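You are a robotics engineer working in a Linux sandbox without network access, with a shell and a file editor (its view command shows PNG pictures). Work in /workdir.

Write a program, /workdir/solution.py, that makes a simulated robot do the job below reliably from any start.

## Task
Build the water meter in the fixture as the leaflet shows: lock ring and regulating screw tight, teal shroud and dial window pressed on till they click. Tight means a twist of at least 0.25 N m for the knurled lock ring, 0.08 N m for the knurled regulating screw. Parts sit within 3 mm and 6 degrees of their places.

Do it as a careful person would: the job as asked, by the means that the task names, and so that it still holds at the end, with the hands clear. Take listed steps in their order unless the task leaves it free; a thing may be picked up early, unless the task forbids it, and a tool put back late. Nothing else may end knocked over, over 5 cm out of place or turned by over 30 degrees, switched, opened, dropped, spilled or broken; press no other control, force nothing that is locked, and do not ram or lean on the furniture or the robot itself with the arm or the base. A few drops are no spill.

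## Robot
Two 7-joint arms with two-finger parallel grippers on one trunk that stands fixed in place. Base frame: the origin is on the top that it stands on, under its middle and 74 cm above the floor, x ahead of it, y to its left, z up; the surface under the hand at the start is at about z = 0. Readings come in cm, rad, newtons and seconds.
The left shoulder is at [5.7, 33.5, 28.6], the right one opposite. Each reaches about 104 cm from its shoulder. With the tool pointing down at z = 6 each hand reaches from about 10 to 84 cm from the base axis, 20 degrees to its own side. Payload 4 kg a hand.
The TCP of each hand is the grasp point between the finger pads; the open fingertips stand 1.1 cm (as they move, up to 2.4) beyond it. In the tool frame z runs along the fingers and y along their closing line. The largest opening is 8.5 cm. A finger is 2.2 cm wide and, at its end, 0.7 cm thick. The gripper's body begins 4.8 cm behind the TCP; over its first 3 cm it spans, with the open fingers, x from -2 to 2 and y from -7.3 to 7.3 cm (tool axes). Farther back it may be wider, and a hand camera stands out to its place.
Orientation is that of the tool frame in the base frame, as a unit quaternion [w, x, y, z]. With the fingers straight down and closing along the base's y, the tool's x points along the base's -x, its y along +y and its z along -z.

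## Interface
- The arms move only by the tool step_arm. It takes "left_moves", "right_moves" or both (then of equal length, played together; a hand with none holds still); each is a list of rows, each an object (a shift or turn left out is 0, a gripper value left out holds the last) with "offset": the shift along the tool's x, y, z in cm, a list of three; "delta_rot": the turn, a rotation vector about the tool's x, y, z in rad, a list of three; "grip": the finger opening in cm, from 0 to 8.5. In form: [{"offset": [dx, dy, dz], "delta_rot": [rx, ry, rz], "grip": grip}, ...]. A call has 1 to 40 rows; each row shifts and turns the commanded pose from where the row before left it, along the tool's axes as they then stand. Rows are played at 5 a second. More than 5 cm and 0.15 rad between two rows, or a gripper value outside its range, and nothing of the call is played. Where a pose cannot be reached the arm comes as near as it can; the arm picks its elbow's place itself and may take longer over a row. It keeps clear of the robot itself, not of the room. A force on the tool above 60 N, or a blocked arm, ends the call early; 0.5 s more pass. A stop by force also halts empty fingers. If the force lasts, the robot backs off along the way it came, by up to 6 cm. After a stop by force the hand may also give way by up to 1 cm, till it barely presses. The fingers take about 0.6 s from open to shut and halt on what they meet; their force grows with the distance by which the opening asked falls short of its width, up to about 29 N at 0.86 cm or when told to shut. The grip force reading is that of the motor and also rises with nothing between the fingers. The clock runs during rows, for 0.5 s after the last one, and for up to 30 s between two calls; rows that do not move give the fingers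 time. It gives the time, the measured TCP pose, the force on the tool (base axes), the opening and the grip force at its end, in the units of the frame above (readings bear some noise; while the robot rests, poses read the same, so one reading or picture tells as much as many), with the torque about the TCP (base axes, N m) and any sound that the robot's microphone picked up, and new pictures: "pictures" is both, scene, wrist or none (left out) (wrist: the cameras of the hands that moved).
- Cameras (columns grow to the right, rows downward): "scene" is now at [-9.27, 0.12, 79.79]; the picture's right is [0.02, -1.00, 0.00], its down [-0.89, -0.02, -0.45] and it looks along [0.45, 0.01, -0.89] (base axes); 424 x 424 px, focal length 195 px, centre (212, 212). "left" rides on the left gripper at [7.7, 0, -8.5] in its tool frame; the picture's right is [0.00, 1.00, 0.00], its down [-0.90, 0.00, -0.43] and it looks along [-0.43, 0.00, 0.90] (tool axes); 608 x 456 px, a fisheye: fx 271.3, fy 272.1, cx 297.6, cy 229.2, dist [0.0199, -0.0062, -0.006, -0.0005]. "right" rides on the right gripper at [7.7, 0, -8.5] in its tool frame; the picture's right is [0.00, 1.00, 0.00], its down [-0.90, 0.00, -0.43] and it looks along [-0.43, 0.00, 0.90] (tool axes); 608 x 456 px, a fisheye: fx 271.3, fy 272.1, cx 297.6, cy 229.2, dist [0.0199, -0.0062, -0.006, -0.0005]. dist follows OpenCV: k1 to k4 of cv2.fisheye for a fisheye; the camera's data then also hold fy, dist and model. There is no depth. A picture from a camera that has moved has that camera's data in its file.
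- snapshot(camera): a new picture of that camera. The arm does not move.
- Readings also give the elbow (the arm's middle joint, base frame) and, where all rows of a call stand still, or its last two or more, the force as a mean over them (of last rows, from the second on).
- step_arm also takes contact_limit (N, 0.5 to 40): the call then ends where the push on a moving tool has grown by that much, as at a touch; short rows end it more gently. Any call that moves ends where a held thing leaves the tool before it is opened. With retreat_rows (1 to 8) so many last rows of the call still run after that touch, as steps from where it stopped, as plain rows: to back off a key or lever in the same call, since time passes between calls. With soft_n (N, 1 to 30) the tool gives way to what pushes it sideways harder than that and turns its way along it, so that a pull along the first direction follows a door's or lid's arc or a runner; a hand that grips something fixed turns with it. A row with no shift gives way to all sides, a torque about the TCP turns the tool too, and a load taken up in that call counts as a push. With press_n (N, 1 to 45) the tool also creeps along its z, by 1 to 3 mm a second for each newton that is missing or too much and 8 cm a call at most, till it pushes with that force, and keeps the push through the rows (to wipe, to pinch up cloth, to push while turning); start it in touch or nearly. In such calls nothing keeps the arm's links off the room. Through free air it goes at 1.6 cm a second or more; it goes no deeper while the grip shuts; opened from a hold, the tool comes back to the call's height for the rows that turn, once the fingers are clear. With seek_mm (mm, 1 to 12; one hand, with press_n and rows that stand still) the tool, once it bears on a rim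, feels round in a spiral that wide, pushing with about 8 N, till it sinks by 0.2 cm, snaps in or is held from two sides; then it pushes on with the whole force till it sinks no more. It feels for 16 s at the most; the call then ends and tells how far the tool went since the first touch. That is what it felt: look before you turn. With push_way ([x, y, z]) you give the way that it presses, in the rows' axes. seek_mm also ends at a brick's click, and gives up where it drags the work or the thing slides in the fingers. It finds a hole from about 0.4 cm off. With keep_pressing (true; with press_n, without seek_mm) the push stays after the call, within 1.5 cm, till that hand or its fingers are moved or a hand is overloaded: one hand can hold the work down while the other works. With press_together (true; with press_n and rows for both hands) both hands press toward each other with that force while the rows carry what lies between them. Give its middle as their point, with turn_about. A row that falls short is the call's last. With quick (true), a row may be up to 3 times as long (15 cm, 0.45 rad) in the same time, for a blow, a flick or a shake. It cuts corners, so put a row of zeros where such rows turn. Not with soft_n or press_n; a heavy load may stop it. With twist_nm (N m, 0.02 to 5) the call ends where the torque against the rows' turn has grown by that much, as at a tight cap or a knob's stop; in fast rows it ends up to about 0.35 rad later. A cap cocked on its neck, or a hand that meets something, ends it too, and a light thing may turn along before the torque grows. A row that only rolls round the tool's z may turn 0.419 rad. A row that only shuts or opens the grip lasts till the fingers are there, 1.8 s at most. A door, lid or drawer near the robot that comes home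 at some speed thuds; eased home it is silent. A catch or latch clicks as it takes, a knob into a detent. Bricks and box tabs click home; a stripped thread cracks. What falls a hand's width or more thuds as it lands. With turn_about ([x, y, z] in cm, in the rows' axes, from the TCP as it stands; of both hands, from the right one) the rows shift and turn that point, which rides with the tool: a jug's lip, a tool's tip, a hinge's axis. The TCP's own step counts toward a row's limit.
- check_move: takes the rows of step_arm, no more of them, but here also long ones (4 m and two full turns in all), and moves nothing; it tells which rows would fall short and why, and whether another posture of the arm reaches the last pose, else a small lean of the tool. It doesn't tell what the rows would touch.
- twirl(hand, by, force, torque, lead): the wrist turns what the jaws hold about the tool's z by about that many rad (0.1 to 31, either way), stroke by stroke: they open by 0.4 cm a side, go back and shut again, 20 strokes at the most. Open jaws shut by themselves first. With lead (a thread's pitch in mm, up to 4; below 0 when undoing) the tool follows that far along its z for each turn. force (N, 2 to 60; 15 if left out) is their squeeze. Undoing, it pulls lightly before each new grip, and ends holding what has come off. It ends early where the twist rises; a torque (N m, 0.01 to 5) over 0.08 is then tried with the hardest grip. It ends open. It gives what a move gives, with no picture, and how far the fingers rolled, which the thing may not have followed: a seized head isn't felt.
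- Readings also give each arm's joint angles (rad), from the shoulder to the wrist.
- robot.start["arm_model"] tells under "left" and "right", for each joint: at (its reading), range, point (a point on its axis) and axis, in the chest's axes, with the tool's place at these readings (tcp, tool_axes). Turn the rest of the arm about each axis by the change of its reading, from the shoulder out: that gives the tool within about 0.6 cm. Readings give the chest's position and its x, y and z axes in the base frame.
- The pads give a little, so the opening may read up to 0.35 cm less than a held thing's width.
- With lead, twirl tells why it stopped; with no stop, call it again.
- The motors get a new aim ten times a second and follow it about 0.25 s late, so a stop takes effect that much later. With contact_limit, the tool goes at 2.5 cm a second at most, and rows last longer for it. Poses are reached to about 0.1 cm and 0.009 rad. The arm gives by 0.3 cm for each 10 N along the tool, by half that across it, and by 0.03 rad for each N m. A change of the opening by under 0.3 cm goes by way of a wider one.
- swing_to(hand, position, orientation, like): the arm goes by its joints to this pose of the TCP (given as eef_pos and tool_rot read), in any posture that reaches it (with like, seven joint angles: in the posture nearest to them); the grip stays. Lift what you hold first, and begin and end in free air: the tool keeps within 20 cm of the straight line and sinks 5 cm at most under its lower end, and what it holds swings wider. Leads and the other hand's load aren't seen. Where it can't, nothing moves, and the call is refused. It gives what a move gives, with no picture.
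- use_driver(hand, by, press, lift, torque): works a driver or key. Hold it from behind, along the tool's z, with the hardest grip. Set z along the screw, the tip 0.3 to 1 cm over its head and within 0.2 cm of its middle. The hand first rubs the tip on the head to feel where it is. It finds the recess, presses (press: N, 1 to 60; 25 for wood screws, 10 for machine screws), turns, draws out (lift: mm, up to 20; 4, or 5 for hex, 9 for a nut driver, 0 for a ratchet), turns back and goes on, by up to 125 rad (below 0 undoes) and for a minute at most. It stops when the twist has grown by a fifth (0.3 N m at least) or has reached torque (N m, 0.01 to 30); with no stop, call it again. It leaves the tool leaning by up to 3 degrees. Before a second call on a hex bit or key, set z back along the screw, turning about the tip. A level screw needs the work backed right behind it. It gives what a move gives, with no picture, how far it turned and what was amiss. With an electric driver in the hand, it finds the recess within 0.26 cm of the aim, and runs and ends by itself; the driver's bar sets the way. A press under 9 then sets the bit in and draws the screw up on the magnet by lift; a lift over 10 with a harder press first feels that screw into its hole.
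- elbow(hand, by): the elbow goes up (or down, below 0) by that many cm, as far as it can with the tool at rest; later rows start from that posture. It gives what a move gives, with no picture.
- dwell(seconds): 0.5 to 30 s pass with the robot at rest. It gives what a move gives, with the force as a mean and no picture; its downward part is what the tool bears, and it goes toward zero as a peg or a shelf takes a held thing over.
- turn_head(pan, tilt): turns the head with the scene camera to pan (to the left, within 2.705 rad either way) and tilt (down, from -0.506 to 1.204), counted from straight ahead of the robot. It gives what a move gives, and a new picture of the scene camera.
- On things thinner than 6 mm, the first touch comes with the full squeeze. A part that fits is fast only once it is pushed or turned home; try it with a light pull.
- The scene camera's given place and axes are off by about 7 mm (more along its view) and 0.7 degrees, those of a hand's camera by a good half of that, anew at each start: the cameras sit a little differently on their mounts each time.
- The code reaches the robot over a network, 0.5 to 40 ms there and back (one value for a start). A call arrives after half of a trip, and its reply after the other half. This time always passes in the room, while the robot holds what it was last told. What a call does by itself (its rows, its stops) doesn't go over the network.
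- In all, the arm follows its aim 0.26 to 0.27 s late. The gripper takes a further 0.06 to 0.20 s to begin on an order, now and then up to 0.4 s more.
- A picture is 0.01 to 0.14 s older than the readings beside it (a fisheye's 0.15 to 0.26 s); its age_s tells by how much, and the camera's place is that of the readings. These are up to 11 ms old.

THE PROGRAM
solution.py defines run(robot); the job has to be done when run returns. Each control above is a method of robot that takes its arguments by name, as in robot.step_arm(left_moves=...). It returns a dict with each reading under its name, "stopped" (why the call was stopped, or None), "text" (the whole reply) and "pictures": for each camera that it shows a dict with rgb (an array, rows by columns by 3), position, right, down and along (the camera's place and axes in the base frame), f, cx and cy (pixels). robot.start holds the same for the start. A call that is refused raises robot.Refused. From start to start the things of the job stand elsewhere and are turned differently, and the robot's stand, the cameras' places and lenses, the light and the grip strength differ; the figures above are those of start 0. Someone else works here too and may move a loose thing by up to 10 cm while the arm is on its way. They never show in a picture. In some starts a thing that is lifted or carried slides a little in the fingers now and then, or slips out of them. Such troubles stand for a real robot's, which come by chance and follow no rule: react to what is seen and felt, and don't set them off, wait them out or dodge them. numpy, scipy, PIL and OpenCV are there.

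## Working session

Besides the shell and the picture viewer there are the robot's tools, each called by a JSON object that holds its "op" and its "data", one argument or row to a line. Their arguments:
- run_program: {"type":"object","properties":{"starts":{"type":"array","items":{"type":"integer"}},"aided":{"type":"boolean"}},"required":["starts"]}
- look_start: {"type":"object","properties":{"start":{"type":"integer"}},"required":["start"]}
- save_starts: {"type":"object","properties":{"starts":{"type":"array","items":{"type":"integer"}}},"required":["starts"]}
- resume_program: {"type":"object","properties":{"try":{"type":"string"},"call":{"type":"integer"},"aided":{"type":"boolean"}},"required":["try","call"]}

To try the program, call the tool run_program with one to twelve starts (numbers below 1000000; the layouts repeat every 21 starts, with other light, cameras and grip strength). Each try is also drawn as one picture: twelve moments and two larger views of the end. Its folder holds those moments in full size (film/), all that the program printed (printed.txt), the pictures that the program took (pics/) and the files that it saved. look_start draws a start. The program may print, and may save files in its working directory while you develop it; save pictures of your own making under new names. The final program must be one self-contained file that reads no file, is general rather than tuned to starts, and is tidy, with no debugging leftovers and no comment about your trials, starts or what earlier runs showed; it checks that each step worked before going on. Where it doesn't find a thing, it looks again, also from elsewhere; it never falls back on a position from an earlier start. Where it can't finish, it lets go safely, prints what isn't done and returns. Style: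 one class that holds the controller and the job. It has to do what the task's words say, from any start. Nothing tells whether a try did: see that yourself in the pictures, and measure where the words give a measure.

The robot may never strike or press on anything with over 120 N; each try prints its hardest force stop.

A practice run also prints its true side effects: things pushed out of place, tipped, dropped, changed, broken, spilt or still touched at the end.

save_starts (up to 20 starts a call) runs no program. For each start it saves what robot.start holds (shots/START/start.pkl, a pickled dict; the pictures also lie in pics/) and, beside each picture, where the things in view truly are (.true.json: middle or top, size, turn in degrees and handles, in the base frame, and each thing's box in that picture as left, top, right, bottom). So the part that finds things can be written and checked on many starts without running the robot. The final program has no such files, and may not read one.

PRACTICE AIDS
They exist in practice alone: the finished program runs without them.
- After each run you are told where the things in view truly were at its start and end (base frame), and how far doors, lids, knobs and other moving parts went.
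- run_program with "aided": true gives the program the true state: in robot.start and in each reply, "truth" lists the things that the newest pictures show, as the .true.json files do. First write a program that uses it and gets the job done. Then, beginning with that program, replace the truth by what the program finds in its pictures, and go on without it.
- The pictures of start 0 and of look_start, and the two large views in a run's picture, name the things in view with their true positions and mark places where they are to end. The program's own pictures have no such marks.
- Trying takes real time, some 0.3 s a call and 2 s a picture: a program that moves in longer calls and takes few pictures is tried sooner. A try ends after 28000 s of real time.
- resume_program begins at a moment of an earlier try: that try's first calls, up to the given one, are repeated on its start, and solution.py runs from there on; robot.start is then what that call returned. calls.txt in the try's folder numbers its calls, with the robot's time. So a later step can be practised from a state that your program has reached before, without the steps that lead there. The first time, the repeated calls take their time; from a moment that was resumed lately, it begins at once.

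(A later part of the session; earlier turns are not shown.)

```bash
cd /workdir; sed -n 960,1400p dev/core.py
```

```text
            return all(shade.std() < 0.16 for shade in shades)
        in_meter = apart(place, self.meter) < 1 and abs(axes[2, 2]) > 0.98
        return not in_meter or fit.merit > {"impeller": 25, "lock": 50}.get(name, 0)

    # ------------------------------------------------------------------ planning

    def shoulder(self, hand):
        return np.array(self.robot.start["chest position"]) + self.robot.start["arm_model"][hand]["point"][1]

    def bearing(self, hand, pose):
        """The direction from the shoulder to the wrist."""
        wrist = pose[0] - HAND_LENGTH * pose[1][:, 2] - self.shoulder(hand)
        return np.arctan2(wrist[1], wrist[0])

    def posture(self, hand, pose):
        """Rough joint angles for a pose, with the elbow straight up; None where it is out of reach."""
        place, axes = pose
        wrist = place - HAND_LENGTH * axes[:, 2] - self.shoulder(hand)
        span, bearing = np.linalg.norm(wrist), np.arctan2(wrist[1], wrist[0])
        if not 25.5 < span < UPPER_ARM + FOREARM - 1.2:
            return None
        lift = np.arcsin(wrist[2] / span)
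        lift += np.arccos((UPPER_ARM ** 2 + span ** 2 - FOREARM ** 2) / (2 * UPPER_ARM * span))
        bend = np.arccos((span ** 2 - UPPER_ARM ** 2 - FOREARM ** 2) / (2 * UPPER_ARM * FOREARM))
        outward = axes[:2, 2] @ wrist[:2] / np.linalg.norm(wrist[:2])
        return np.array([INWARD[hand] * bearing, np.pi / 2 - lift, 0, bend, 0,
                         np.pi / 2 + lift - bend - np.arcsin(outward),
                         wrap(np.pi + INWARD[hand] * (yaw_of(axes) - bearing))])

    def strain(self, hand, pose):
        """How awkward a pose is for the arm: 0 for easy ones, infinite for those to keep out of.

        With the upper arm upright the arm flips over into a posture that soon ends at a joint's limit.
        Rolling the wrist swings the elbow out, and it has to stay off the wall behind the bench."""
        joints = self.posture(hand, pose)
        if joints is None or joints[1] < 0.1 or abs(joints[5]) > 1.9 or abs(joints[6]) > 2.9:
            return np.inf
        swung = INWARD[hand] * (joints[0] - 0.1 - 0.2 * joints[6])
        elbow = self.shoulder(hand) + spin(swung * UP)[:, 0] * UPPER_ARM * np.sin(joints[1])
        if self.fixture is not None and (elbow - self.fixture[0]) @ self.fixture[1][:, 1] > ELBOW_ROOM:
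            return np.inf
        return (8 * max(0.3 - joints[1], 0) + 2 * max(abs(joints[6]) - 2.0, 0)
                + 2 * max(0.6 - joints[3], 0) + 5 * max(joints[3] - 2.2, 0))

    def obstacles(self, *ignore):
        """The things on the bench, with the robot's trunk, the leaflet and the wall behind it."""
        shape = self.surroundings(*ignore) + [ring(0, 6.5, 0, 80, np.array([-2, 0, 0]))]
        shape += [ring(0, 6.5, -30, 4.5, self.shoulder(hand)) for hand in HANDS]
        if self.leaflet is not None:
            leaning, (place, axes) = self.leaflet[1] @ spin([-LEAFLET_LEAN, 0, 0]), self.fixture
            shape += [block(LEAFLET[0] / 2 + 1, 10, LEAFLET[1] + 1, -10, self.leaflet[0] + 9 * leaning[:, 1], leaning),
                      block(200, 10, 200, 0, place + (ELBOW_ROOM + 14) * axes[:, 1], axes)]
        return shape

    def summit(self, place, span):
        """The height of the highest thing known within a distance of a place."""
        points = np.vstack([ORIGIN] + [skin(name, 0.4) @ axes.T + at for name, (at, axes) in self.things().items()])
        return points[apart(points, place) < span, 2].max(initial=0)

    def in_reach(self, hand, goals):
        rows, (place, axes) = [], self.aim[hand]
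        for goal_place, goal_axes in goals:
            rows.append({"offset": (axes.T @ (goal_place - place)).tolist(),
                         "delta_rot": rotvec(axes.T @ goal_axes).tolist()})
            place, axes = goal_place, goal_axes
        text = self.robot.check_move(**{hand + "_moves": rows})["text"]
        if "short" in text:
            self.log("check", text)
        return "short" not in text

    def route(self, hand, goal):
        """Waypoints to a pose that pass over all things; a load is carried gently and no higher than that needs.

        The hand turns the way that its last joint allows, and rounds its shoulder and the leaflet."""
        start, joints = self.aim[hand], self.now[hand + "_joint angles"]
        yaw, bearings = wrap(yaw_of(goal[1]) - yaw_of(start[1])), [self.bearing(hand, pose) for pose in (start, goal)]
        roll = wrap(np.pi + INWARD[hand] * (yaw_of(goal[1]) - bearings[1]))
        needed = INWARD[hand] * (roll - joints[6]) + bearings[1] - bearings[0]
        yaw += 2 * np.pi * np.round((needed - yaw) / (2 * np.pi))
        rest = rotvec(spin(-yaw * UP) @ goal[1] @ start[1].T)
        hold, obstacles = self.hold if hand == self.active else None, self.obstacles()
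        steps = apart(goal[0], start[0]) / (2 if hold else 3), np.hypot(yaw, np.linalg.norm(rest)) / 0.4
        count = int(min(max(steps), 35)) + 1
        places = np.linspace(start[0], goal[0], count + 1)
        room = np.min([apart(places, self.shoulder(each)) for each in HANDS], axis=0)
        turned = np.r_[0, np.cumsum(np.clip(np.minimum(room[1:], room[:-1]) - 18, 0.5, 8))]
        turns = [spin(share * yaw * UP) @ spin(share * rest) @ start[1] for share in turned / turned[-1]]
        load = skin(hold.name, 0.4) @ hold.axes.T + hold.place if hold else 5 * circle(8) * (0.3, 1, 0) + 2.4 * UP
        unseen = len(self.loose) + len(self.built) + bool(hold) < len(PARTS)
        for index, (place, axes) in enumerate(zip(places, turns)):
            away = (place - HAND_LENGTH * axes[:, 2] - self.shoulder(hand)) * (1, 1, 0)
            hanging, between, least = load @ axes.T, 0 < index < count, 0 if hold else place[2]
            for _ in range(13):
                floor = self.summit(place, apart(hanging, ORIGIN).max() + 3.5) + 1.3 + 3.6 * unseen
                place[2] = max(least, max(floor, LIFT if hold else HOVER) - hanging[:, 2].min())
                joints = self.posture(hand, (place, axes))
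                easy = joints is not None and (index == 0 or joints[1] > 0.22)
                if easy or index == count or np.linalg.norm(away) > 45:
                    break
                place += away / np.linalg.norm(away)
            while between and place[2] < 36 and clearance(obstacles, (place, axes), 8.5) < 0.7:
                place[2] += 1
        ends = np.vstack([start[0], places, goal[0]])
        places[:, 2] = (ends[:, 2] - apart(places[:, None], ends)).max(1) if hold else places[:, 2]
        way = [start, *zip(places, turns), goal]
        return [pose for before, pose in zip(way, way[1:])
                if pose is goal or np.abs(pose[0] - before[0]).max() + np.abs(pose[1] - before[1]).max() > 0.01]

    def go(self, hand, *goals, stride=4.0):
        """A move through free air; it has to arrive."""
        for way in (goals, goals[-1:]):
            stopped = self.move(hand, *way, stride=stride)
            miss = np.linalg.norm(self.pose(hand)[0] - goals[-1][0])
            if not stopped and miss < 0.6:
                return
            if stopped or miss > 2:
                break
        raise Trouble(f"the {hand} hand did not get where it should ({stopped or 'out of reach'})")

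    def travel(self, hand, goal):
        self.go(hand, *self.route(hand, goal), stride=4.4)

    def trim(self, hand, goal, within=0.05, tries=3):
        """Corrects the last fraction of a millimetre."""
        for _ in range(tries):
            miss = goal[0] - self.pose(hand)[0]
            if np.hypot(miss[0], miss[1]) < within and abs(miss[2]) < 2 * within:
                break
            place, axes = self.aim[hand]
            self.play(hand, [{"offset": (axes.T @ miss * 0.8).tolist()}])
            self.aim[hand] = place + 0.8 * miss, axes
        self.log("trim", _, self.pose(hand)[0] - goal[0])

    def park_pose(self, hand):
        """High up; out to its own side where there is known to be room for that."""
        inboard, outboard = [(self.shoulder(hand) * (1, 1, 0) + spin(INWARD[hand] * bearing * UP) @ (49, 0, 36),
                              pointing_down(INWARD[hand] * (bearing + 0.2 - np.pi))) for bearing in (0.27, -0.5)]
        return outboard if self.fixture is not None and self.strain(hand, outboard) < np.inf else inboard

    def swing(self, hand, pose):
        """Takes the arm to a high pose by its joints, which also mends an awkward posture."""
        x, y, z, w = Rotation.from_matrix(pose[1]).as_quat()
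        self.call("swing_to", hand=hand, position=pose[0].tolist(), orientation=[w, x, y, z],
                  like=self.posture(hand, pose).tolist())
        self.aim[hand] = self.pose(hand)
        self.log("swing", hand, self.aim[hand][0] - pose[0], self.now[hand + "_joint angles"], self.now[hand + "_elbow"])

    def park(self, hand):
        goal = self.park_pose(hand)
        if self.now[hand + "_joint angles"][1] > 0.05 and np.linalg.norm(self.pose(hand)[0] - goal[0]) > 2:
            self.move(hand, *self.route(hand, goal))
        if self.now[hand + "_joint angles"][1] < 0.15 or np.linalg.norm(self.pose(hand)[0] - goal[0]) > 4:
            self.swing(hand, goal)
        self.raise_elbow(hand)

    def raise_elbow(self, hand):
        """Over many moves the elbow drifts to one side; this brings it back on top."""
        joints = self.now[hand + "_joint angles"]
        if abs(joints[2] + 0.2 * joints[6]) > 0.65:
            self.call("elbow", hand=hand, by=10)
            self.aim[hand] = self.pose(hand)
            self.log("elbow", hand, joints, self.now[hand + "_joint angles"])

    def take_over(self, hand):
        self.park(HANDS[1 - HANDS.index(hand)])
        self.active = hand

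    def effort(self, hand, pose):
        """The strain of a pose, with something added for leaning, reaching across and changing hands."""
        strain = self.strain(hand, pose)
        if strain == np.inf:
            return strain
        outward = (pose[0] - self.shoulder(hand)) * (1, 1, 0)
        sideways = np.cross(outward / np.linalg.norm(outward), pose[1][:, 2])[2]
        crossing = max(pose[0][1] * INWARD[hand], 0)
        return (strain + 5 * np.arccos(min(-pose[1][2, 2], 1)) + 3 * abs(sideways) + crossing / 25
                + 0.3 * (hand != self.active) + 0.2 * abs(self.posture(hand, pose)[6] - 0.5))

    def viewpoints(self, target, span, slant=0.12, hands=HANDS):
        """The choice of poses from which a camera looks down on a place past its fingers."""
        choices, obstacles = [], self.obstacles()
        for hand in hands:
            for yaw in np.radians(np.arange(0, 360, 20)):
                for lean in np.radians((0, -12, 12, -24, 24, 36)):
                    axes, sight = pointing_down(yaw, lean), pointing_down(yaw, lean + slant)[:, 2]
                    pose = target - span * sight - axes @ CAMERA_IN_TOOL, axes
                    cost = self.effort(hand, pose)
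                    if cost < np.inf and clearance(obstacles, pose, 8.5) > 1.5:
                        gap = distance(obstacles, target - np.arange(3, 11)[:, None] * sight).min()
                        choices.append(Record(cost=cost + 3 * max(1.5 - gap, 0), hand=hand, pose=pose))
        return choices

    def upright_grasps(self, name):
        """The tool's poses for taking a part that stands upright, each with what it costs."""
        part, (place, axes) = PARTS[name], self.loose[name]
        for turn in np.radians(np.arange(0, 360, 15)):
            for lean in np.radians((0, -8, 8, -15, 15, -21, 21, -26, 26, 30)):
                tool = pointing_down(yaw_of(axes) + turn, lean)
                tips = place + (part.tip + 0.6 * abs(np.sin(lean))) * UP
                cost = 2 * (lean != 0) + 6 * abs(np.sin(turn)) * (name == "body")
                yield cost, backed((tips, tool), tip_reach(part.width))

    def seal_grasps(self):
        """The tool leans as the seal does, and its fingertips go past it or bear lightly on what lies below."""
        seal, (place, axes), below = PARTS["seal"], self.loose["seal"], self.surroundings("seal")
        soles = np.array([(x, side * (seal.radius + y), 0) for x in np.linspace(-1.1, 1.1, 7)
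                          for y in (0, 0.5, 1.1) for side in (-1, 1)])
        depths = np.arange(-0.4, -0.09 - seal.tip, 0.025)
        for yaw in np.radians(np.arange(0, 360, 10)):
            for shift in (0, -0.4, 0.4, -0.7, 0.7):
                tool = axes @ pointing_down(yaw)
                lowered = place + (soles + (shift, 0, 0) + depths[:, None, None] * UP) @ tool.T
                free = distance(below, lowered).min(1) > 0.02
                depth = depths[max(np.cumprod(free).sum() - 1, 0)] + 0.1
                if depth > -0.15:
                    yield abs(shift) - 12 * depth, (place + tool @ (shift, 0, depth - tip_reach(seal.width)), tool)

    def grasps(self, name):
        """The choice of ways to take a part that stands as it should."""
        choices, width = [], PARTS[name].width
        obstacles = self.obstacles(name, "mat", *["rail", "fixture"] * (name == "seal"))
        for extra, pose in self.seal_grasps() if name == "seal" else self.upright_grasps(name):
            poses = [pose, backed(pose, HOVER)]
            if name == "body" and pose[1][2, 2] < -0.999:
                poses.append((self.fixture[0] + 6 * UP, self.fixture[1] @ self.loose[name][1].T @ pose[1]))
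            costs = {hand: max(self.effort(hand, each) for each in poses) for hand in HANDS}
            gap = clearance(obstacles, pose, width + 1.2) if min(costs.values()) < np.inf else 0
            choices += [Record(cost=cost + extra + 10 * max(0.6 - gap, 0), hand=hand, pose=pose, width=width)
                        for hand, cost in costs.items() if gap > 0.05 and cost < np.inf]
        return choices

    def pinches(self, name, tool):
        """For one attitude of the tool, where its fingers would close squarely on a part: (cost, TCP, width)."""
        place, axes = self.loose[name]
        points = (skin(name) @ axes.T + place) @ tool
        heights = {round(height, 1) for each in PARTS[name].rings for height in np.linspace(*each[2:], 3)}
        for height in heights:
            for shift, depth in ((x, z) for x in (-0.8, -0.4, 0, 0.4, 0.8) for z in (-0.8, 0.3, 0.5, 0.8, 1.3)):
                tips = (place + height * axes[:, 2]) @ tool + (shift, 0, depth)
                inside = np.minimum(1.1 - np.abs(points[:, 0] - tips[0]), tips[2] - points[:, 2])
                sure, maybe = points[inside > 0.2, 1], points[inside > -0.15, 1]
                if len(sure) and np.ptp(maybe) < np.ptp(sure) + 0.08 < 7.4 and tips[2] - points[:, 2].min() < 6:
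                    tips[1], width = (sure.min() + sure.max()) / 2, np.ptp(sure)
                    touching = inside[(inside > 0) & (np.abs(points[:, 1] - tips[1]) > width / 2 - 0.03)]
                    yield 6 * max(0.7 - touching.max(), 0), tool @ (tips - tip_reach(width) * UP), width

    def any_grasps(self, name):
        """The choice of ways to take a part however it lies; the best let it be set down upright."""
        (place, axes), choices = self.loose[name], []
        obstacles = [piece for piece in self.obstacles(name) if distance([piece], place) < 36]
        for across in (np.roll(circle(4), 1, 1) if name == "body" else circle(24)) @ axes.T:
            down = across * across[2] - UP
            for lean in np.radians((0, -15, 15, -25, 25, -35, 35, -45, 45)) if abs(across[2]) < 0.72 else ():
                tool = spin(lean * across) @ np.c_[np.cross(across, down), across, down]
                tool /= np.linalg.norm(tool, axis=0)
                costs = {hand: max(self.effort(hand, backed((place, tool), by)) for by in (1, 1 + HOVER))
                         for hand in HANDS}
                pinches = [(cost + stance(name, tool.T @ (place - tcp), tool.T @ axes, width + 1)[0], tcp, width)
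                           for cost, tcp, width in self.pinches(name, tool)] if min(costs.values()) < np.inf else []
                for extra, tcp, width in sorted(pinches, key=lambda each: each[0]):
                    gap = clearance(obstacles, backed((tcp, tool), np.array([[0], [1], [2.5]])), width + 1).min()
                    if gap > 0.04:
                        extra += 10 * max(0.2 - gap, 0)
                        choices += [Record(cost=cost + extra, hand=hand, pose=(tcp, tool), width=width)
                                    for hand, cost in costs.items() if cost < np.inf]
                    if gap > 0.2:
                        break
        return choices

    def reach(self, choices, short=0.0, extra=lambda choice: 0):
        """Goes to the cheapest choice that an arm can get to, or stops short of it; returns that choice.

        After setbacks, chance has a say, so that the same thing isn't tried over and over."""
        for _ in range(8):
            if not choices:
                break
            best = min(choices, key=lambda choice: choice.cost + extra(choice) + self.setbacks * self.chance.random())
            self.take_over(best.hand)
            way = self.route(best.hand, backed(best.pose, short))
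            if self.in_reach(best.hand, way + [best.pose]):
                self.go(best.hand, *way)
                return best
            choices = [each for each in choices
                       if each.hand != best.hand or np.linalg.norm(rotvec(each.pose[1] @ best.pose[1].T)) > 0.7]
        raise Trouble("no arm gets there")

    def carried(self, place, yaw):
        """The tool's pose that has the held part upright at a place."""
        axes = spin(yaw * UP) @ self.hold.axes.T
        return place - axes @ self.hold.place, axes

    def held(self):
        """The pose of the part in the hand."""
        place, axes = self.pose(self.active)
        return place + axes @ self.hold.place, axes @ self.hold.axes

    # ------------------------------------------------------------------ getting to know the bench

    def find_bench(self):
        """Takes the hands out of the head camera's way and finds the fixture and the leaflet with it."""
        for hand in HANDS:
            place, axes = self.aim[hand]
            self.move(hand, (np.r_[place[:2], max(place[2], 36)], axes))
        for hand in HANDS:
            self.park(hand)
        for pan, tilt in ((0, 1.1), (0.5, 1.0), (-0.5, 1.0)):
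            self.call("turn_head", pan=pan, tilt=tilt)
            scene = self.look("scene")
            score, fixture = self.find_fixture(self.ground([scene], (45, 0), 60, 0.5, PLATE[2]),
                                               np.radians(np.arange(0, 180, 4)))
            sides = []
            for axes in (fixture[1], fixture[1] @ spin(np.pi * UP)):
                behind = self.ground([scene], fixture[0] + 35 * axes[:, 1], 45, 0.5, 0.2)
                sides.append((*self.find_leaflet(behind, yaw_of(axes) + np.radians(np.arange(-24, 25, 2))), axes))
            leaflet_score, leaflet, axes = max(sides, key=lambda side: side[0])
            self.log("bench", score, fixture[0], yaw_of(axes), [side[0] for side in sides], leaflet[0], yaw_of(leaflet[1]))
            if score > 0.27 and leaflet_score > 0.27:
                self.fixture, self.leaflet = (fixture[0], axes), leaflet
                return
        raise Trouble("the fixture or the leaflet was not found")

    def measure_fixture(self, hand):
        """Looks at the fixture from five sides, which tells its place and how the hand's camera sits."""
        self.take_over(hand)
        self.grip(hand, 8.5)
        place, views = self.fixture[0], []
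        inward = self.bearing(hand, (place, pointing_down(0))) + np.pi
        for roll, lean, height in ((-0.4, 0, 15), (0, -0.35, 8), (0, 0, 8), (1.05, 0.26, 9), (2.1, 0, 8)):
            poses = [(place + height * UP, pointing_down(inward + INWARD[hand] * roll, share * lean))
                     for share in (1, 0.5, 0)]
            self.travel(hand, min(poses, key=lambda pose: self.strain(hand, pose) > 0.5))
            views.append(self.look(hand))
        _, rough = self.find_fixture(self.ground(views, place, 18, 0.25, PLATE[2]),
                                     yaw_of(self.fixture[1]) + np.radians(np.arange(-6, 7)))
        fixture, share = self.calibrate(hand, views, rough)
        self.log("fixture", hand, rough[0], fixture[0], share)
        if share < 0.5:
            raise Trouble("the fixture does not look as it should")
        self.fixture = fixture[0] * (1, 1, 0), fixture[1]

    def stations(self):
        """Places around the fixture from over which the whole bench can be seen."""
        return [self.fixture[0] + self.fixture[1] @ (u, v, 0)
                for u, v in ((0, -8), (-26, -8), (-26, 11), (0, 11), (26, 11), (26, -8))]

    def survey(self):
        """Looks the whole bench over from above, and notes where the leaflet, the parts and the bare mat are."""
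        stops, views = [stop for stop in (self.viewpoints(target, 34) for target in self.stations()) if stop], []
        for stop in sorted(stops, key=lambda stop: min(stop, key=lambda choice: choice.cost).hand != self.active):
            self.reach(stop)
            views.append(self.look(self.active))
        score, leaflet = self.find_leaflet(self.ground(views, self.leaflet[0], 30, 0.25, 0.2),
                                           yaw_of(self.leaflet[1]) + np.radians(np.arange(-3, 4)))
        self.log("leaflet", score, leaflet[0] - self.leaflet[0])
        if score > 0.3 and np.linalg.norm(leaflet[0] - self.leaflet[0]) < 4:
            self.leaflet = leaflet
        self.bench = self.ground(views, self.fixture[0], 40, 0.25, 0)
        self.take_stock(views)

    def look_around(self, target, span, count, slant=0.45, hands=HANDS):
        """Pictures of a place, taken by one hand from different sides."""
        choices, views = self.viewpoints(target, span, slant, hands), []

        def sameness(choice):
            eye = choice.pose[0] + choice.pose[1] @ CAMERA_IN_TOOL
            return sum(max(min(0.62 * span, 12) - np.linalg.norm(eye - self.eye(view)[0]), 0) for view in views)

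        for _ in range(count):
            hand = self.reach(choices, extra=sameness).hand
            choices = [choice for choice in choices if choice.hand == hand]
            views.append(self.look(hand))
        return views

    def look_at_boss(self):
        """Two pictures from beyond the boss, where the meter doesn't hide it."""
        choices, views = self.viewpoints(self.seat("screw") + 1.7 * UP, 19, 0.38), []
        for wanted in yaw_of(self.fixture[1]) + np.array([-0.7, 0.7]):
            self.reach(choices, extra=lambda choice: 4 * abs(wrap(yaw_of(choice.pose[1]) - wanted)))
            views.append(self.look(self.active))
        return views

    def find_boss(self):
        """Measures where the screw goes; False if the boss is not on that end of the body."""
        for _ in range(2):
            self.boss = self.meter + self.fixture[1] @ BOSS_PLACE
            place, share = self.fit_boss(self.look_at_boss(), self.boss + PARTS["body"].seat * UP)
            self.log("boss", place - self.boss, share)
            if share > 0.4 and apart(place, self.boss) < 0.6:
                self.boss = place * (1, 1, 0)
                return True
        return False

    def spot(self, views, name):
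        """Looks for a standing part at its place, else around it, and notes its pose."""
        near = self.loose[name][0]
        places, score = self.part_map(views, name, near, 13, 0.125)
        hints = [self.best_place(name, places, score * allowed)[:2] for allowed in (apart(places, near) < 1, True)]
        for place, enough in [(place, 0.3) for best, place in hints if best > 0.2] + [(near, 0.6)]:
            pose, share = self.locate(views, name, place)
            self.log("spot", name, [round(hint[0], 2) for hint in hints], pose[0], share, enough)
            if share > enough:
                self.loose[name] = pose
                return
        raise Trouble(f"the {name} is not where it was")

    def examine(self, name, near, views=None):
        """Takes a close look for a part at a place, and notes how it lies if it is there."""
        if name == "screw" and apart(near, self.seat(name)) < 1:
            views = self.look_at_boss()
        views = views or self.look_around(near, 26 if name == "body" else 20, 3)
        if STANDS.get(name) not in self.stands and apart(near, self.meter) > 10:
            self.find_stand(views, name, near)
        fit = self.recognise(views, name, near)
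        if not self.convincing(views, name, fit):
            self.loose.pop(name, None)
            return False
        self.loose[name] = fit.pose
        if name == "seal" and tilt_of(fit.pose[1]) < 0.5:
            self.loose[name] = self.fit_seal(views, fit.pose, TUMBLED[:5])[0]
        if name == "register" and self.home(name):
            self.loose[name] = fit.pose[0], self.dial_axes(views, fit.pose[0])
        if name != "screw" and self.home(name):
            host = [each for each in ("body", "lock", "shroud") if each in self.built + [name]][-1]
            (middle, _), share = self.fit_round(views, host, scattered(self.seat(host), LEVEL, 0.15), SLIDING)
            self.log("host", host, middle - self.fixture[0], share, self.loose[name][0] - self.seat(name), np.degrees(tilt_of(self.loose[name][1])))
            self.meter = middle * (1, 1, 0) if share > 0.5 else self.meter
        return True

    def seek(self, name):
        """Looks for a part around the place where it was last, then all over the bench."""
        for centre in [self.step.last, self.step.source, *self.stations(), self.step.last]:
            try:
                views = self.look_around(centre * (1, 1, 0) + UP, 32, 2, 0.25)
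                places = chain(self.hunches(views, name, centre), [centre] * (centre is self.step.last))
                if any(self.examine(name, place) for place in places):
                    return
            except MISHAPS as trouble:
                print(f"While looking for the {name}: {trouble}.")
        raise Trouble(f"the {name} was not found")

    # ------------------------------------------------------------------ taking and setting down
```

```bash
cd /workdir; sed -n 1400,1820p dev/core.py
```

```text
    # ------------------------------------------------------------------ taking and setting down

    def standing(self, name):
        """Whether a part is on the bench the way it was laid out."""
        place, axes = self.loose[name]
        if name == "seal":
            return tilt_of(axes) < 0.5 and place[2] < 1.3
        return tilt_of(axes) < 0.06 and abs(place[2] - self.footing(name, place)[2]) < 0.2

    def approach(self, name):
        """Hovers over a standing part, following it if it has been moved; returns the pose for the grasp."""
        for _ in range(5):
            place, axes = self.loose[name]
            if name == "seal":
                views = self.look_around(place + 1.5 * UP, 14.5, 2)
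            else:
                grasp = self.reach(self.grasps(name), HOVER).pose
                views = [self.look(self.active)]
            self.spot(views, name)
            found, turn = self.loose[name][0], self.loose[name][1] @ axes.T
            if np.linalg.norm(found - place) > 0.8 or np.linalg.norm(rotvec(turn)) > 0.2:
                continue
            if name == "seal":
                self.find_stand(views, name, found)
                return self.reach(self.grasps(name), HOVER).pose
            if name == "register":
                self.loose[name] = found, self.dial_axes(views, found)
            return found + turn @ (grasp[0] - place), turn @ grasp[1]
        raise Trouble(f"the {name} did not stay in one place")

    def close_on(self, name, pose, width, spare=1.2):
        """Goes in along the fingers, stopping at any touch, and grips; the soft seal only lightly."""
        hand = self.active
        self.grip(hand, width + (0.8 if name == "seal" else spare))
        for goal, stride, limit in ((backed(pose, 0.5), 0.5, 5), (pose, 0.1, 3)):
            if self.move(hand, goal, stride=stride, contact_limit=limit):
                break
            self.trim(hand, goal)
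        if (pose[0] - self.pose(hand)[0]) @ pose[1][:, 2] > 0.25:
            raise Trouble(f"the fingers met something on their way to the {name}")
        self.grip(hand, width - 0.5 if name == "seal" else 0)
        self.log("gripped", name, self.width(hand), width, self.now[hand + "_grasp_force"], self.pose(hand)[0] - pose[0])
        if not (-0.27 if name == "seal" else -0.45) < self.width(hand) - width < 0.25:
            raise Trouble(f"the fingers did not get the {name}")

    def lift(self, name, place, axes, share=0.0):
        """Notes the gripped part's pose in the hand and raises it clear of what it lies in."""
        hand, tool = self.active, self.pose(self.active)
        self.hold = Record(name=name, place=tool[1].T @ (place - tool[0]), axes=self.aim[hand][1].T @ axes,
                           width=self.width(hand), share=share, slide=0)
        self.step.source = place
        del self.loose[name]
        rise = max(self.summit(place, PARTS[name].radius) + 0.5 - place[2], 2)
        if self.move(hand, (self.aim[hand][0] + rise * UP, self.aim[hand][1]), stride=0.5, contact_limit=15):
            raise Trouble(f"the {name} did not come up with the hand")

    def pick(self, name):
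        """Takes a standing part and measures how it sits between the fingers."""
        grasp = self.approach(name)
        self.close_on(name, grasp, PARTS[name].width)
        place, axes = self.loose[name]
        (found, _), share = self.fit_round([self.look(self.active)], name, scattered(place, axes, 0.15), SLIDING)
        self.log("held", name, share, found - place)
        self.lift(name, found, axes, share)

    def salvage(self, name):
        """Takes a part that has tumbled or caught, and sets it on the mat as upright as the hand's turn allows."""
        choices = name == "seal" and tilt_of(self.loose[name][1]) < 0.7 and self.grasps(name) or self.any_grasps(name)
        if not choices:
            return self.shove(name)
        grasp = self.reach(choices, HOVER)
        self.log("salvage", name, grasp.cost, grasp.hand, grasp.pose[0], grasp.pose[1][:, 2], grasp.width, len(choices))
        self.close_on(name, grasp.pose, grasp.width, 1.0)
        self.lift(name, *self.loose[name])
        self.put_down()
        self.examine(name, self.step.last)

    def shove(self, name):
        """Where no grasp fits, the shut fingertips press on the part and draw it toward more room."""
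        (place, axes), obstacles, choices = self.loose[name], self.obstacles(name, "mat"), []
        points = skin(name) @ axes.T + place
        ways = circle(12) * (0.8 if apart(self.step.last, self.meter) < 2 else 3.5)
        way = max(ways, key=lambda way: distance(obstacles, points + way).mean() + 0.1 * self.chance.random())
        top = points[points[:, 2] > points[:, 2].max() - 0.08]
        for tool in map(pointing_down, np.radians(np.arange(0, 360, 20))):
            places = np.vstack([top + tool @ (x, 0, -tip_reach(0)) for x in (0, -0.7, 0.7)])
            gaps = np.minimum(clearance(obstacles, (places, tool), 0), 0.5) - 0.05 * apart(places, top.mean(0))
            pose = places[gaps.argmax()], tool
            choices += [Record(cost=self.effort(hand, pose) - 10 * gaps.max(), hand=hand, pose=pose)
                        for hand in HANDS if gaps.max() > -0.1 and self.effort(hand, pose) < np.inf]
        place, tool = self.reach(choices, HOVER).pose
        self.grip(self.active, 0)
        self.move(self.active, (place - 0.3 * UP, tool), stride=0.3, contact_limit=2)
        self.move(self.active, (self.aim[self.active][0] + way, tool), stride=0.2, press_n=3)
        self.log("shoved", name, place, way, self.pose(self.active)[0])
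        self.aim[self.active], self.step.last = (self.pose(self.active)[0], tool), self.step.last + 0.7 * way
        self.release(0)
        self.examine(name, self.step.last)

    def holding(self):
        return self.hold is not None and abs(self.width(self.active) - self.hold.width) < 0.3

    def check_hold(self):
        """Looks whether the part has slid between the fingers, and allows for it."""
        view, hold = self.look(self.active), self.hold
        before = self.held()
        guesses = [(before[0] - slide * UP, before[1]) for slide in (0, 0.25, 0.5, 0.75, 1.0)]
        freedom = TUMBLED if hold.name == "seal" else (0, 0, 0.4, 0, 0, 0)
        (place, _), share = self.fit_round([view], hold.name, guesses, freedom)
        slide = before[0][2] - place[2]
        self.log("hold", hold.name, slide, share, hold.share, self.width(self.active))
        if share < 0.5 * hold.share or np.linalg.norm(place - before[0]) > 1.6:
            raise Trouble(f"the {hold.name} has shifted between the fingers")
        if hold.name == "seal":
            hold.place = hold.place + (place - before[0]) * (1, 1, 0) @ view.tool[1]
        elif slide > 0.08:
            hold.place, hold.slide = hold.place - slide * view.tool[1][2], hold.slide + slide
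        if hold.name == "register":
            hold.axes = view.tool[1].T @ self.dial_axes([view], self.held()[0])

    def release(self, spare=0.5):
        """Eases off, opens just enough, draws back and notes where the part should now be."""
        hand = self.active
        if self.hold:
            place, axes = self.held()
            self.step.last = place + PARTS[self.hold.name].height / 2 * axes[:, 2]
        self.hold, eased = None, (self.aim[hand][0] + 0.06 * UP, self.aim[hand][1])
        self.move(hand, eased)
        self.grip(hand, self.width(hand) + spare)
        place, axes = backed(eased, 3.5)
        self.move(hand, (place, axes), (place + 4 * np.hypot(*axes[:2, 2]) * UP, axes), stride=0.7)
        self.grip(hand, 8.5)

    def bare_places(self, size):
        """Places on the mat with nothing within a distance of them."""
        bench, others = self.bench, self.surroundings("mat")
        disc = cv2.getStructuringElement(cv2.MORPH_ELLIPSE, (2 * int(size / bench.pitch) + 1,) * 2)
        bare = cv2.erode(((bench.mat > 0.3) * bench.seen).astype(np.uint8), disc, borderValue=0)
        places = bench.points[::12, ::12][bare[::12, ::12] > 0]
        u, v, _ = ((places - self.fixture[0]) @ self.fixture[1]).T
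        return places[(abs(u) < 30) & (abs(v) < 18) & (distance(others, places) > size + 1)]

    def put_down(self):
        """Sets the held part on a bare piece of the mat, where it can be taken from straight above."""
        hand, hold, obstacles = self.active, self.hold, self.obstacles("mat")
        part, (start, _), choices = PARTS[hold.name], self.held(), []
        _, lean, height = stance(hold.name, hold.place, hold.axes, hold.width + 1)
        for place in self.bare_places((8.5 if hold.name == "body" else part.radius) + 1.5):
            later = min(self.effort(each, (place + 4 * UP, pointing_down(yaw))) for each in HANDS for yaw in (0, 2, 4))
            for turn in np.radians(np.arange(-180, 180, 30)):
                axes = pointing_down(yaw_of(self.aim[hand][1]) + turn) @ lean
                pose = (place - axes @ hold.place) * (1, 1, 0) + height * UP, axes
                after = backed(pose, 3.5)[0] + 6 * UP, axes
                cost = max(self.effort(hand, pose), self.effort(hand, after))
                cost += 2 * later + abs(turn) / 4 + apart(place, start) / 15
                choices.append(Record(cost=cost, place=place, pose=pose))
        clear = (each for each in sorted(choices, key=lambda each: each.cost)
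                 if each.cost < np.inf and clearance(obstacles, each.pose, 8.5) > 1.0)
        for choice in islice(clear, 0, 40, 5):
            place, axes = choice.pose
            way = self.route(hand, (place + LIFT * UP, axes))
            if not self.in_reach(hand, way + [choice.pose]):
                continue
            self.go(hand, *way, stride=4.4)
            if not self.move(hand, (place + 0.8 * UP, axes), stride=0.5, contact_limit=3):
                self.move(hand, (place - 0.3 * UP, axes), stride=0.1, contact_limit=2)
            self.log("put down", hold.name, choice.place, self.pose(hand)[0] - place, np.degrees(tilt_of(self.held()[1])), axes[:, 2])
            if not self.holding():
                raise Trouble(f"the {hold.name} slipped out of the fingers")
            if self.pose(hand)[0][2] - place[2] < 1.2:
                self.loose[hold.name] = choice.place, spin(yaw_of(self.held()[1]) * UP)
                return self.release(1.0 if hold.name == "body" else max(2 * part.radius - hold.width, 0) + 1.0)
        raise Trouble(f"there is no room to put the {hold.name} down")

    # ------------------------------------------------------------------ building

    def placing_yaw(self, place):
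        """How the held part is to be turned in the meter: the body and the dial as the fixture is,
        the screw with the fingers clear of the meter, the others as suits the arm."""
        name, along, found = self.hold.name, yaw_of(self.fixture[1]), []
        turns, sweep = {"body": [0], "screw": np.array([0, np.pi]) - yaw_of(self.hold.axes.T)}, SWEEPS.get(name, 0)
        for turn in turns.get(name, np.radians(np.arange(-180, 180, 10))):
            cost = max(self.effort(self.active, self.carried(place + rise * UP, along + turn + side * sweep))
                       for rise, side in ((0, -1), (0, 1), (4, 0)))
            found.append((cost + 4 * abs(turn) * (name == "register"), along + turn))
        if min(found)[0] == np.inf:
            raise Trouble(f"the arm cannot bring the {name} to the meter this way")
        return min(found)[1]

    def insert(self):
        """Lowers the held part into the meter, a little to one side or another if it catches.

        The window is let go just short of its catch: once fast, it would pry the shroud loose."""
        name, hand = self.hold.name, self.active
        part, middle = PARTS[name], self.seat(name) * (1, 1, 0)
        yaw, entry = self.placing_yaw(middle + part.stop * UP), max(part.entry, part.stop)
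        leeway = 0.45 if name == "seal" else np.clip(0.6 * (entry - part.stop), 0.2, 0.35)
        self.travel(hand, self.carried(middle + (max(entry, 4.6) + 1.5) * UP, yaw))
        for u, v, turn in NUDGES:
            self.check_hold()
            lowest = part.stop + 0.08 if name == "window" else part.stop - 0.45 - self.hold.slide
            above, below, clear = (self.carried(middle + self.fixture[1] @ (u, v, height), yaw + turn)
                                   for height in (entry + 0.35, lowest, entry + 1.0))
            stopped = self.move(hand, above, stride=0.3, contact_limit=4)
            if not stopped:
                self.trim(hand, above)
                stopped = self.move(hand, below, stride=0.1, contact_limit=8 if name in ("body", "shroud") else 3)
            place = self.held()[0]
            self.log("lowered", name, place - middle - part.stop * UP, self.now[hand + "_force"], self.width(hand))
            if not self.holding():
                raise Trouble(f"the {name} slipped out of the fingers")
            if not stopped or place[2] < part.stop + leeway:
                self.loose[name] = self.seat(name), self.fixture[1]
                return
            self.go(hand, clear, stride=0.3)
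        raise Trouble(f"the {name} does not go in")

    def clasp(self, name, place, yaws=None):
        """Grips a part that stands in the meter from straight above, with room to turn it."""
        part, sweep, choices = PARTS[name], SWEEPS.get(name, 0), []
        tcp = place + (part.tip + tip_reach(part.width)) * UP
        if yaws is None:
            yaws = yaw_of(self.fixture[1]) + np.radians(np.arange(0, 360, 180 if name == "screw" else 30))
        for yaw in yaws:
            for hand in HANDS:
                cost = max(self.effort(hand, (tcp, pointing_down(yaw + side * sweep))) for side in (-1, 1))
                choices += [Record(cost=cost, hand=hand, pose=(tcp, pointing_down(yaw)))] * int(cost < np.inf)
        self.close_on(name, self.reach(choices, HOVER).pose, part.width)

    def centre(self, name):
        """Draws a part onto the meter's axis by pinching it along the way that it is off."""
        self.step.pinches += 1
        x, y, _ = self.loose[name][0] - self.meter
        self.clasp(name, self.seat(name) + 0.25 * UP, np.arctan2(y, x) + QUARTER_TURNS)
        self.release(0.7)

    def tighten(self, name):
        """Screws the held part in till its twist has risen well above what the leaflet asks."""
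        hand, (place, axes), self.hold = self.active, self.aim[self.active], None
        level = PARTS[name].seat + PARTS[name].tip + 0.15 + tip_reach(PARTS[name].width)
        self.move(hand, (place + 0.04 * UP, axes))
        for stroke in range(5 if name == "lock" else 45):
            if name == "lock":
                stopped = self.call("twirl", hand=hand, by=12, force=20, torque=0.35, lead=1.5)
            else:
                if stroke == 0:
                    self.grip(hand, PARTS[name].width + 0.8)
                back = np.r_[place[:2], level], spin(SWEEPS[name] * UP) @ axes
                self.go(hand, back)
                self.trim(hand, back)
                stopped = self.call("twirl", hand=hand, by=2 * SWEEPS[name], force=25, torque=0.13, lead=1.0)
            self.aim[hand] = self.pose(hand)
            self.log("twirl", name, stroke, self.aim[hand][0] - place, stopped or "going")
            if stopped:
                break
        self.move(hand, (self.aim[hand][0] + 4 * UP, self.aim[hand][1]), stride=1)
        self.grip(hand, 8.5)
        if "torque asked" not in (stopped or ""):
            raise Trouble(f"the {name} did not get tight ({stopped or 'it keeps turning'})")

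    def press(self, name, force, way=None, tilt=0.0):
        """Pushes on a part's rim with both fingertips; returns how proud it then stands.

        If the part is tilted one way, its high side leans inward, and one fingertip is set to meet that."""
        part, hand = PARTS[name], self.active
        inner, outer, top = *part.rings[-1][:2], part.height
        opening = np.clip(inner + outer - 0.7 - 1.4 * top * np.sin(tilt), 0, 3.5 if part.seat < 3.5 else 8.5)
        yaws = np.radians(np.arange(0, 360, 30)) if way is None else way + QUARTER_TURNS
        poses = [(self.meter + (part.seat + top + tip_reach(opening)) * UP, pointing_down(yaw)) for yaw in yaws]
        place, axes = min(poses, key=lambda pose: self.effort(hand, pose))
        above = place + (self.summit(self.meter, 4) + 2 - part.seat - top) * UP, axes
        self.grip(hand, opening)
        self.travel(hand, above)
        self.trim(hand, above)
        self.move(hand, (place + max(-0.6, 3.7 - part.seat - top) * UP, axes), stride=0.08, contact_limit=force)
        proud = self.pose(hand)[0][2] - place[2]
        self.go(hand, above, stride=0.4)
        self.grip(hand, 8.5)
        self.log("pressed", name, proud, self.heard)
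        return proud

    def click_on(self, name):
        """Presses till the catch has been heard to take, and has not popped loose again during the last press."""
        for force in (10, 10, 15, 22):
            before = len(self.heard)
            proud = self.press(name, force)
            if proud < 0.2 and {"snap", "click"} & set(self.heard) and "pop" not in self.heard[before:]:
                return
        raise Trouble(f"the {name} did not click on")

    def refasten(self):
        """A pop tells that a catch has let go. The shroud's takes only when the shroud itself is pushed down."""
        for _ in range(4):
            if "pop" not in self.heard:
                return
            self.clasp("shroud", self.seat("shroud"))
            hand, self.heard = self.active, []
            self.play(hand, [{"offset": [0, 0, 0.07]}] * 5 + [{}, {}, {"grip": PARTS["shroud"].width + 1.2}])
            self.aim[hand] = self.pose(hand)
            self.go(hand, backed(self.aim[hand], HOVER), stride=0.7)
            self.log("refastened", self.heard)
            self.press("window", 10)
        raise Trouble("the shroud or the window keeps popping loose")

    def seat(self, name):
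        boss = self.meter + self.fixture[1] @ BOSS_PLACE if self.boss is None else self.boss
        return (boss if name == "screw" else self.meter) + PARTS[name].seat * UP

    def home(self, name):
        """Whether a part lies where it belongs, level and all the way down. The seal is measured less finely."""
        shift, tilt = np.linalg.norm(self.loose[name][0] - self.seat(name)), tilt_of(self.loose[name][1])
        return shift < 0.4 and tilt < 0.2 if name == "seal" else shift < 0.3 and tilt < 0.1

    def off_axis(self, name):
        """Whether the impeller or the cover, which have the most play, is seated to one side and is to be centred."""
        shift, tilt = self.loose[name][0] - self.seat(name), tilt_of(self.loose[name][1])
        seated = abs(shift[2]) < 0.2 and tilt < 0.1
        return name in ("impeller", "cover") and self.step.pinches < 3 and seated and 0.12 < apart(shift, ORIGIN) < 0.6

    def turned_right(self, name):
        """The body and the dial have to face the way that the leaflet shows."""
        if name == "register":
            self.log("dial", np.degrees(wrap(yaw_of(self.loose[name][1]) - yaw_of(self.fixture[1]))))
            return abs(wrap(yaw_of(self.loose[name][1]) - yaw_of(self.fixture[1]))) < 0.09
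        return name != "body" or self.find_boss()

    def fasten(self, name):
        """Tightens a threaded part that the hand holds, or clicks on one that has a catch."""
        if name in THREADED:
            self.tighten(name)
        if name in SNAPPED:
            self.click_on(name)
        self.step.fast = True
        if name in ("window", "screw"):
            self.refasten()

    def advance(self, name):
        """Does what the way a part lies calls for, and looks at the outcome."""
        part, (place, axes), step = PARTS[name], self.loose[name], self.step
        aside, tilt, step.last = apart(place, self.seat(name)), tilt_of(axes), place + part.height / 2 * axes[:, 2]
        entered = aside < 0.5 and tilt < (0.5 if name in DROPPED_IN else 0.3) and place[2] < part.stop + 1.0
        if step.fast and name in THREADED:
            print(f"Looking at the {name} again.")
        elif entered and name in THREADED and aside < 0.2 and tilt < 0.1 and place[2] < part.stop + 0.25:
            self.clasp(name, place)
            self.fasten(name)
        elif entered and name in SNAPPED or step.fast and name in SNAPPED:
            self.fasten(name)
        elif self.off_axis(name):
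            self.centre(name)
        elif entered and name not in ("body", *THREADED) and not self.home(name) and step.pushes:
            self.press(name, 9, np.arctan2(axes[1, 2], axes[0, 2]) + step.pushes.pop(), tilt)
        elif not self.standing(name) or not self.grasps(name):
            return self.salvage(name)
        else:
            self.pick(name)
            if self.hold.axes[2, 2] > -0.999:
                return self.put_down()
            self.insert()
            if name not in THREADED:
                self.release()
            self.fasten(name)
        step.last = self.seat(name) + part.height / 2 * UP
        top = self.meter + self.summit(self.meter, 4) * UP
        self.examine(name, step.last, None if name == "screw" else self.look_around(top, 14.5, 2, hands=[self.active]))

    def let_go(self):
        """A part still held goes back on the mat, and the hand rises clear."""
        if self.holding():
            try:
                return self.put_down()
            except MISHAPS as trouble:
                print(f"While putting down: {trouble}.")
        self.release(0.8)

    def install(self, name):
        """One step of the leaflet, carried on from wherever the part turns up after a mishap."""
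        self.heard, self.setbacks = [], 0
        self.step = Record(last=self.meter, source=self.meter + UP, fast=False, pushes=[-0.5, 0.5, 0], pinches=0)
        if name == "screw" and not self.find_boss():
            raise Trouble("the boss for the screw was not found")
        for _ in range(16):
            if name not in self.loose:
                self.seek(name)
            try:
                fast = self.step.fast or name not in THREADED + SNAPPED
                if fast and self.home(name) and not self.off_axis(name) and self.turned_right(name):
                    del self.loose[name]
                    return self.built.append(name)
                self.advance(name)
            except MISHAPS as trouble:
                print(f"Trying again: {trouble}.")
                self.setbacks += 1
                self.let_go()
                self.loose.pop(name, None)
        raise Trouble(f"the {name} could not be put in")

    def build(self):
        self.find_bench()
        for hand in ("right", "left"):
            self.measure_fixture(hand)
        self.meter = self.fixture[0]
        self.survey()
        for name in PARTS:
            self.install(name)

    def work(self):
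        """Does the job, or as much of it as can be done, and takes the hands clear."""
        try:
            self.build()
            print("The meter is built.")
        except MISHAPS as trouble:
            print(f"Stopped: {trouble}. Not built in: {', '.join(name for name in PARTS if name not in self.built)}.")
        try:
            if self.active:
                self.let_go()
                self.park(self.active)
        except MISHAPS as trouble:
            print(f"While withdrawing: {trouble}.")
```

```bash
cd /workdir; cat dev/dbg.py; cat dev/full.py; cat dev/x2.py; cat dev/x4.py; grep -l "leant\|blocked" runs/*/printed.txt; ls runs/047_start119 | head -20
```

```text
import pickle, glob, builtins, traceback
np.set_printoptions(precision=2, suppress=True, linewidth=220)
KEY = dict(body='meter body', strainer='strainer', chamber='measuring chamber', impeller='impeller', cover='chamber cover', seal='seal ring', plate='sealing plate', shield='shield ring', lock='lock ring', register='register', shroud='shroud', window='window', screw='screw', leaflet='leaflet')
def note(*a, **k):
    with open('log.txt', 'a') as f: builtins.print(*a, file=f, **k)
def print(*a, **k):
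    note('PRINT', *a); builtins.print(*[str(x)[:110] for x in a])
class Proxy:
    def __init__(self, robot): self._r = robot; self.calls = 0; self.truth = {}; self.start = robot.start; self.Refused = robot.Refused; self.absorb(robot.start)
    def absorb(self, r):
        for t in r.get('truth') or []:
            for k, v in KEY.items():
                if v in t['name']: self.truth[k] = t
    def __getattr__(self, name):
        f = getattr(self._r, name)
        def call(**k):
            self.calls += 1; r = f(**k); self.absorb(r)
            extra = [l for l in r['text'].split('\n') if l and 'joints allow' not in l and not l.startswith(('time', 'left_', 'right_', 'chest', 'head', 'stopped', 'every row', 'stops so far', 'hardest', 'fingers rolled', 'strokes'))]
            if extra and name != 'snapshot': note('   >>', self.calls, name, extra)
            return r
        return call
class Dbg(MeterBuilder):
    count = 0
    def __init__(self, robot):
        super().__init__(Proxy(robot))
    @property
    def truth(self): return self.robot.truth
    def log(self, *words):
        note(f"[{self.now['time']:.0f} #{self.robot.calls}]", *[(round(float(w), 3) if isinstance(w, (float, np.floating)) else w[:70] if isinstance(w, str) and w.startswith('stopped') else w) for w in words])
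    tag = ''
    def look(self, camera):
        import sys
        v = super().look(camera); self.count += 1
        f = sys._getframe(1); why = f.f_code.co_name
        if why == 'look_around': why = f.f_back.f_code.co_name
        d = dict(vars(v)); d['rgb'] = cv2.imencode('.jpg', d['rgb'].astype(np.uint8), [cv2.IMWRITE_JPEG_QUALITY, 98, cv2.IMWRITE_JPEG_SAMPLING_FACTOR, cv2.IMWRITE_JPEG_SAMPLING_FACTOR_444])[1]
        state = {k: v for k, v in vars(self).items() if k not in ('robot', 'now', 'bench')}
        pickle.dump(dict(view=d, mount=self.mount, truth=dict(self.truth), fixture=self.fixture, leaflet=self.leaflet, state=state), open(f'v{self.count:03d}_{self.tag}_{why}.pkl', 'wb'))
        return v
    def install(self, name):
        self.tag = name; self.checkpoint(name)
        super().install(name)
        t = self.truth.get(name)
        if t: note('TRUTH', name, np.array(t['centre'][:2]) - self.fixture[0][:2], t['foot_top_z'], t['tilt'], t['yaw'])
    def convincing(self, views, name, fit):
        ok = super().convincing(views, name, fit); t = self.truth.get(name)
        if t: note('    truth', ok, 'err', fit.pose[0] + PARTS[name].height / 2 * fit.pose[1][:, 2] - t['centre'], 'tilt', t['tilt'], 'yaw', t['yaw'], 'BADFIT' * int(ok != (np.linalg.norm(fit.pose[0] + PARTS[name].height / 2 * fit.pose[1][:, 2] - t['centre']) < 0.6)))
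        return ok
    def checkpoint(self, tag):
        d = {k: v for k, v in vars(self).items() if k not in ('robot', 'now')}
        if self.bench is not None and getattr(Dbg, 'saved', None) is not self.bench:
            Dbg.saved = self.bench; pickle.dump(Record(pitch=self.bench.pitch, points=self.bench.points.astype(np.float32), mat=self.bench.mat.astype(np.float16), seen=self.bench.seen.astype(np.uint8)), open('bench.pkl', 'wb'))
        d['bench'] = None
        pickle.dump((d, self.robot.calls, self.robot.truth, {k: v for k, v in self.robot.start.items() if k != 'pictures'}), open(f'state_{tag}.pkl', 'wb'))
        note('CHECKPOINT', tag, self.robot.calls)
    def restore(self, run, tag):
        d, self.robot.calls, self.robot.truth, self.robot.start = pickle.load(open(glob.glob(f'/workdir/runs/{run}*/state_{tag}.pkl')[0], 'rb'))
        vars(self).update(d); self.bench = pickle.load(open(glob.glob(f'/workdir/runs/{run}*/bench.pkl')[0], 'rb'))
    def restore_view(self, run, number, calls):
        self.restore(run, 'body'); d = pickle.load(open(glob.glob(f'/workdir/runs/{run}*/v{number:03d}_*.pkl')[0], 'rb'))
        vars(self).update(d['state']); self.robot.truth = d['truth']; self.robot.calls = calls; self.aim = {h: self.pose(h) for h in HANDS}
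    def tell(self, *names):
        self.robot.snapshot(camera=self.active)
        for name in names:
            t = self.truth[name]; print('TRUTH', name, np.array(t['centre'][:2]) - self.fixture[0][:2], t['foot_top_z'], t['tilt'], t['yaw'])
def run(robot):
    import time
    b = Dbg(robot); t0 = time.time()
    try: b.work()
    except Exception as e:
        note(traceback.format_exc()); print('FAILED', repr(e))
    print('built', len(b.built), 'time', b.now['time'], 'real', round(time.time() - t0), 'cpu', round(time.process_time()))
def run(robot):
    t = robot.start['time']
    run, number, calls, _, names = min([('043_start98', 29, 140, 240, ['strainer']), ('043_start102', 51, 283, 454, ['cover', 'seal', 'plate', 'shield', 'lock']), ('043_start100', 44, 239, 396, ['cover', 'seal', 'plate', 'shield', 'lock'])], key=lambda e: abs(e[3] - t))
    b = Dbg(robot); b.restore_view(run, number, calls); b.tag = names[0]
    top = b.meter + b.summit(b.meter, 4) * UP
    b.examine(names[0], b.step.last, b.look_around(top, 14.5, 2, hands=[b.active]))
    try:
        for name in names:
            b.install(name)
    except Exception as e:
        note(traceback.format_exc()); print('FAILED', repr(e))
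class Drop(Dbg):
    def travel(self, hand, goal):
        import sys
        if sys._getframe(1).f_code.co_name == 'insert':
            name = self.hold.name; n = self.tries[name] = self.tries.get(name, 0) + 1
            if n == 1 and self.rng.random() < 0.4:
                rows = self.rows(self.aim[hand], self.route(hand, goal), 4.4); m = len(rows); rows += [{} for _ in range(6)]
                k = int(m * self.rng.uniform(0.1, 1.15)); k = min(k, m); rows[k]['grip'] = min(self.width(hand) + 1.5, 8.5)
                self.play(hand, rows[:k + 5][:40]); self.aim[hand] = self.pose(hand)
                note('TOSSED', name, k, m); self.hold.width = -9
                raise Trouble(f'tossed {name} {k}/{m}')
        return super().travel(hand, goal)
def run(robot):
    import time
    b = Drop(robot); t0 = time.time(); b.tries = {}
    b.rng = np.random.default_rng(int(abs(robot.start['left_eef_pos'][0] * 1000) + robot.start['pictures']['scene']['rgb'].sum()))
    try: b.work()
    except Exception as e:
        note(traceback.format_exc()); print('FAILED', repr(e))
    print('built', len(b.built), 'time', b.now['time'], 'real', round(time.time() - t0), 'cpu', round(time.process_time()))
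runs/022_start19/printed.txt
runs/038_start63/printed.txt
runs/047_start119/printed.txt
bench.pkl
calls.txt
film
film.png
log.txt
pics
printed.txt
solution.py
state_body.pkl
state_chamber.pkl
state_cover.pkl
state_impeller.pkl
state_lock.pkl
state_plate.pkl
state_register.pkl
state_screw.pkl
state_seal.pkl
state_shield.pkl
state_shroud.pkl
state_strainer.pkl
```

```bash
cd /workdir; grep -n "blocked\|leant" runs/047_start119/printed.txt | cut -c1-400; n=$(grep -n "blocked" runs/047_start119/printed.txt | head -1 | cut -d: -f1); sed -n "$((n-45)),$((n+25))p" runs/047_start119/printed.txt | cut -c1-260
```

```text
4:Trying again: the left hand did not get where it should (stopped in row 21 (left hand): the arm was blocked (used: invalid option -- '4'
Usage: sed [OPTION]... {script-only-if-no-other-script} [input-file]...

  -n, --quiet, --silent
                 suppress automatic printing of pattern space
      --debug
                 annotate program execution
  -e script, --expression=script
                 add the script to the commands to be executed
  -f script-file, --file=script-file
                 add the contents of script-file to the commands to be executed
  --follow-symlinks
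                 follow symlinks when processing in place
  -i[SUFFIX], --in-place[=SUFFIX]
                 edit files in place (makes backup if SUFFIX supplied)
  -l N, --line-length=N
                 specify the desired line-wrap length for the 'l' command
  --posix
                 disable all GNU extensions.
  -E, -r, --regexp-extended
                 use extended regular expressions in the script
                 (for portability use POSIX -E).
  -s, --separate
                 consider files as separate rather than as a single,
                 continuous long stream.
      --sandbox
                 operate in sandbox mode (disable e/r/w commands).
  -u, --unbuffered
                 load minimal amounts of data from the input files and flush
                 the output buffers more often
  -z, --null-data
                 separate lines by NUL characters
      --help     display this help and exit
      --version  output version information and exit

If no -e, --expression, -f, or --file option is given, then the first
non-option argument is taken as the sed script to interpret.  All
remaining arguments are names of input files; if no input files are
specified, then the standard input is read.

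GNU sed home page: <https://www.gnu.org/software/sed/>.
General help using GNU software: <https://www.gnu.org/gethelp/>.
```

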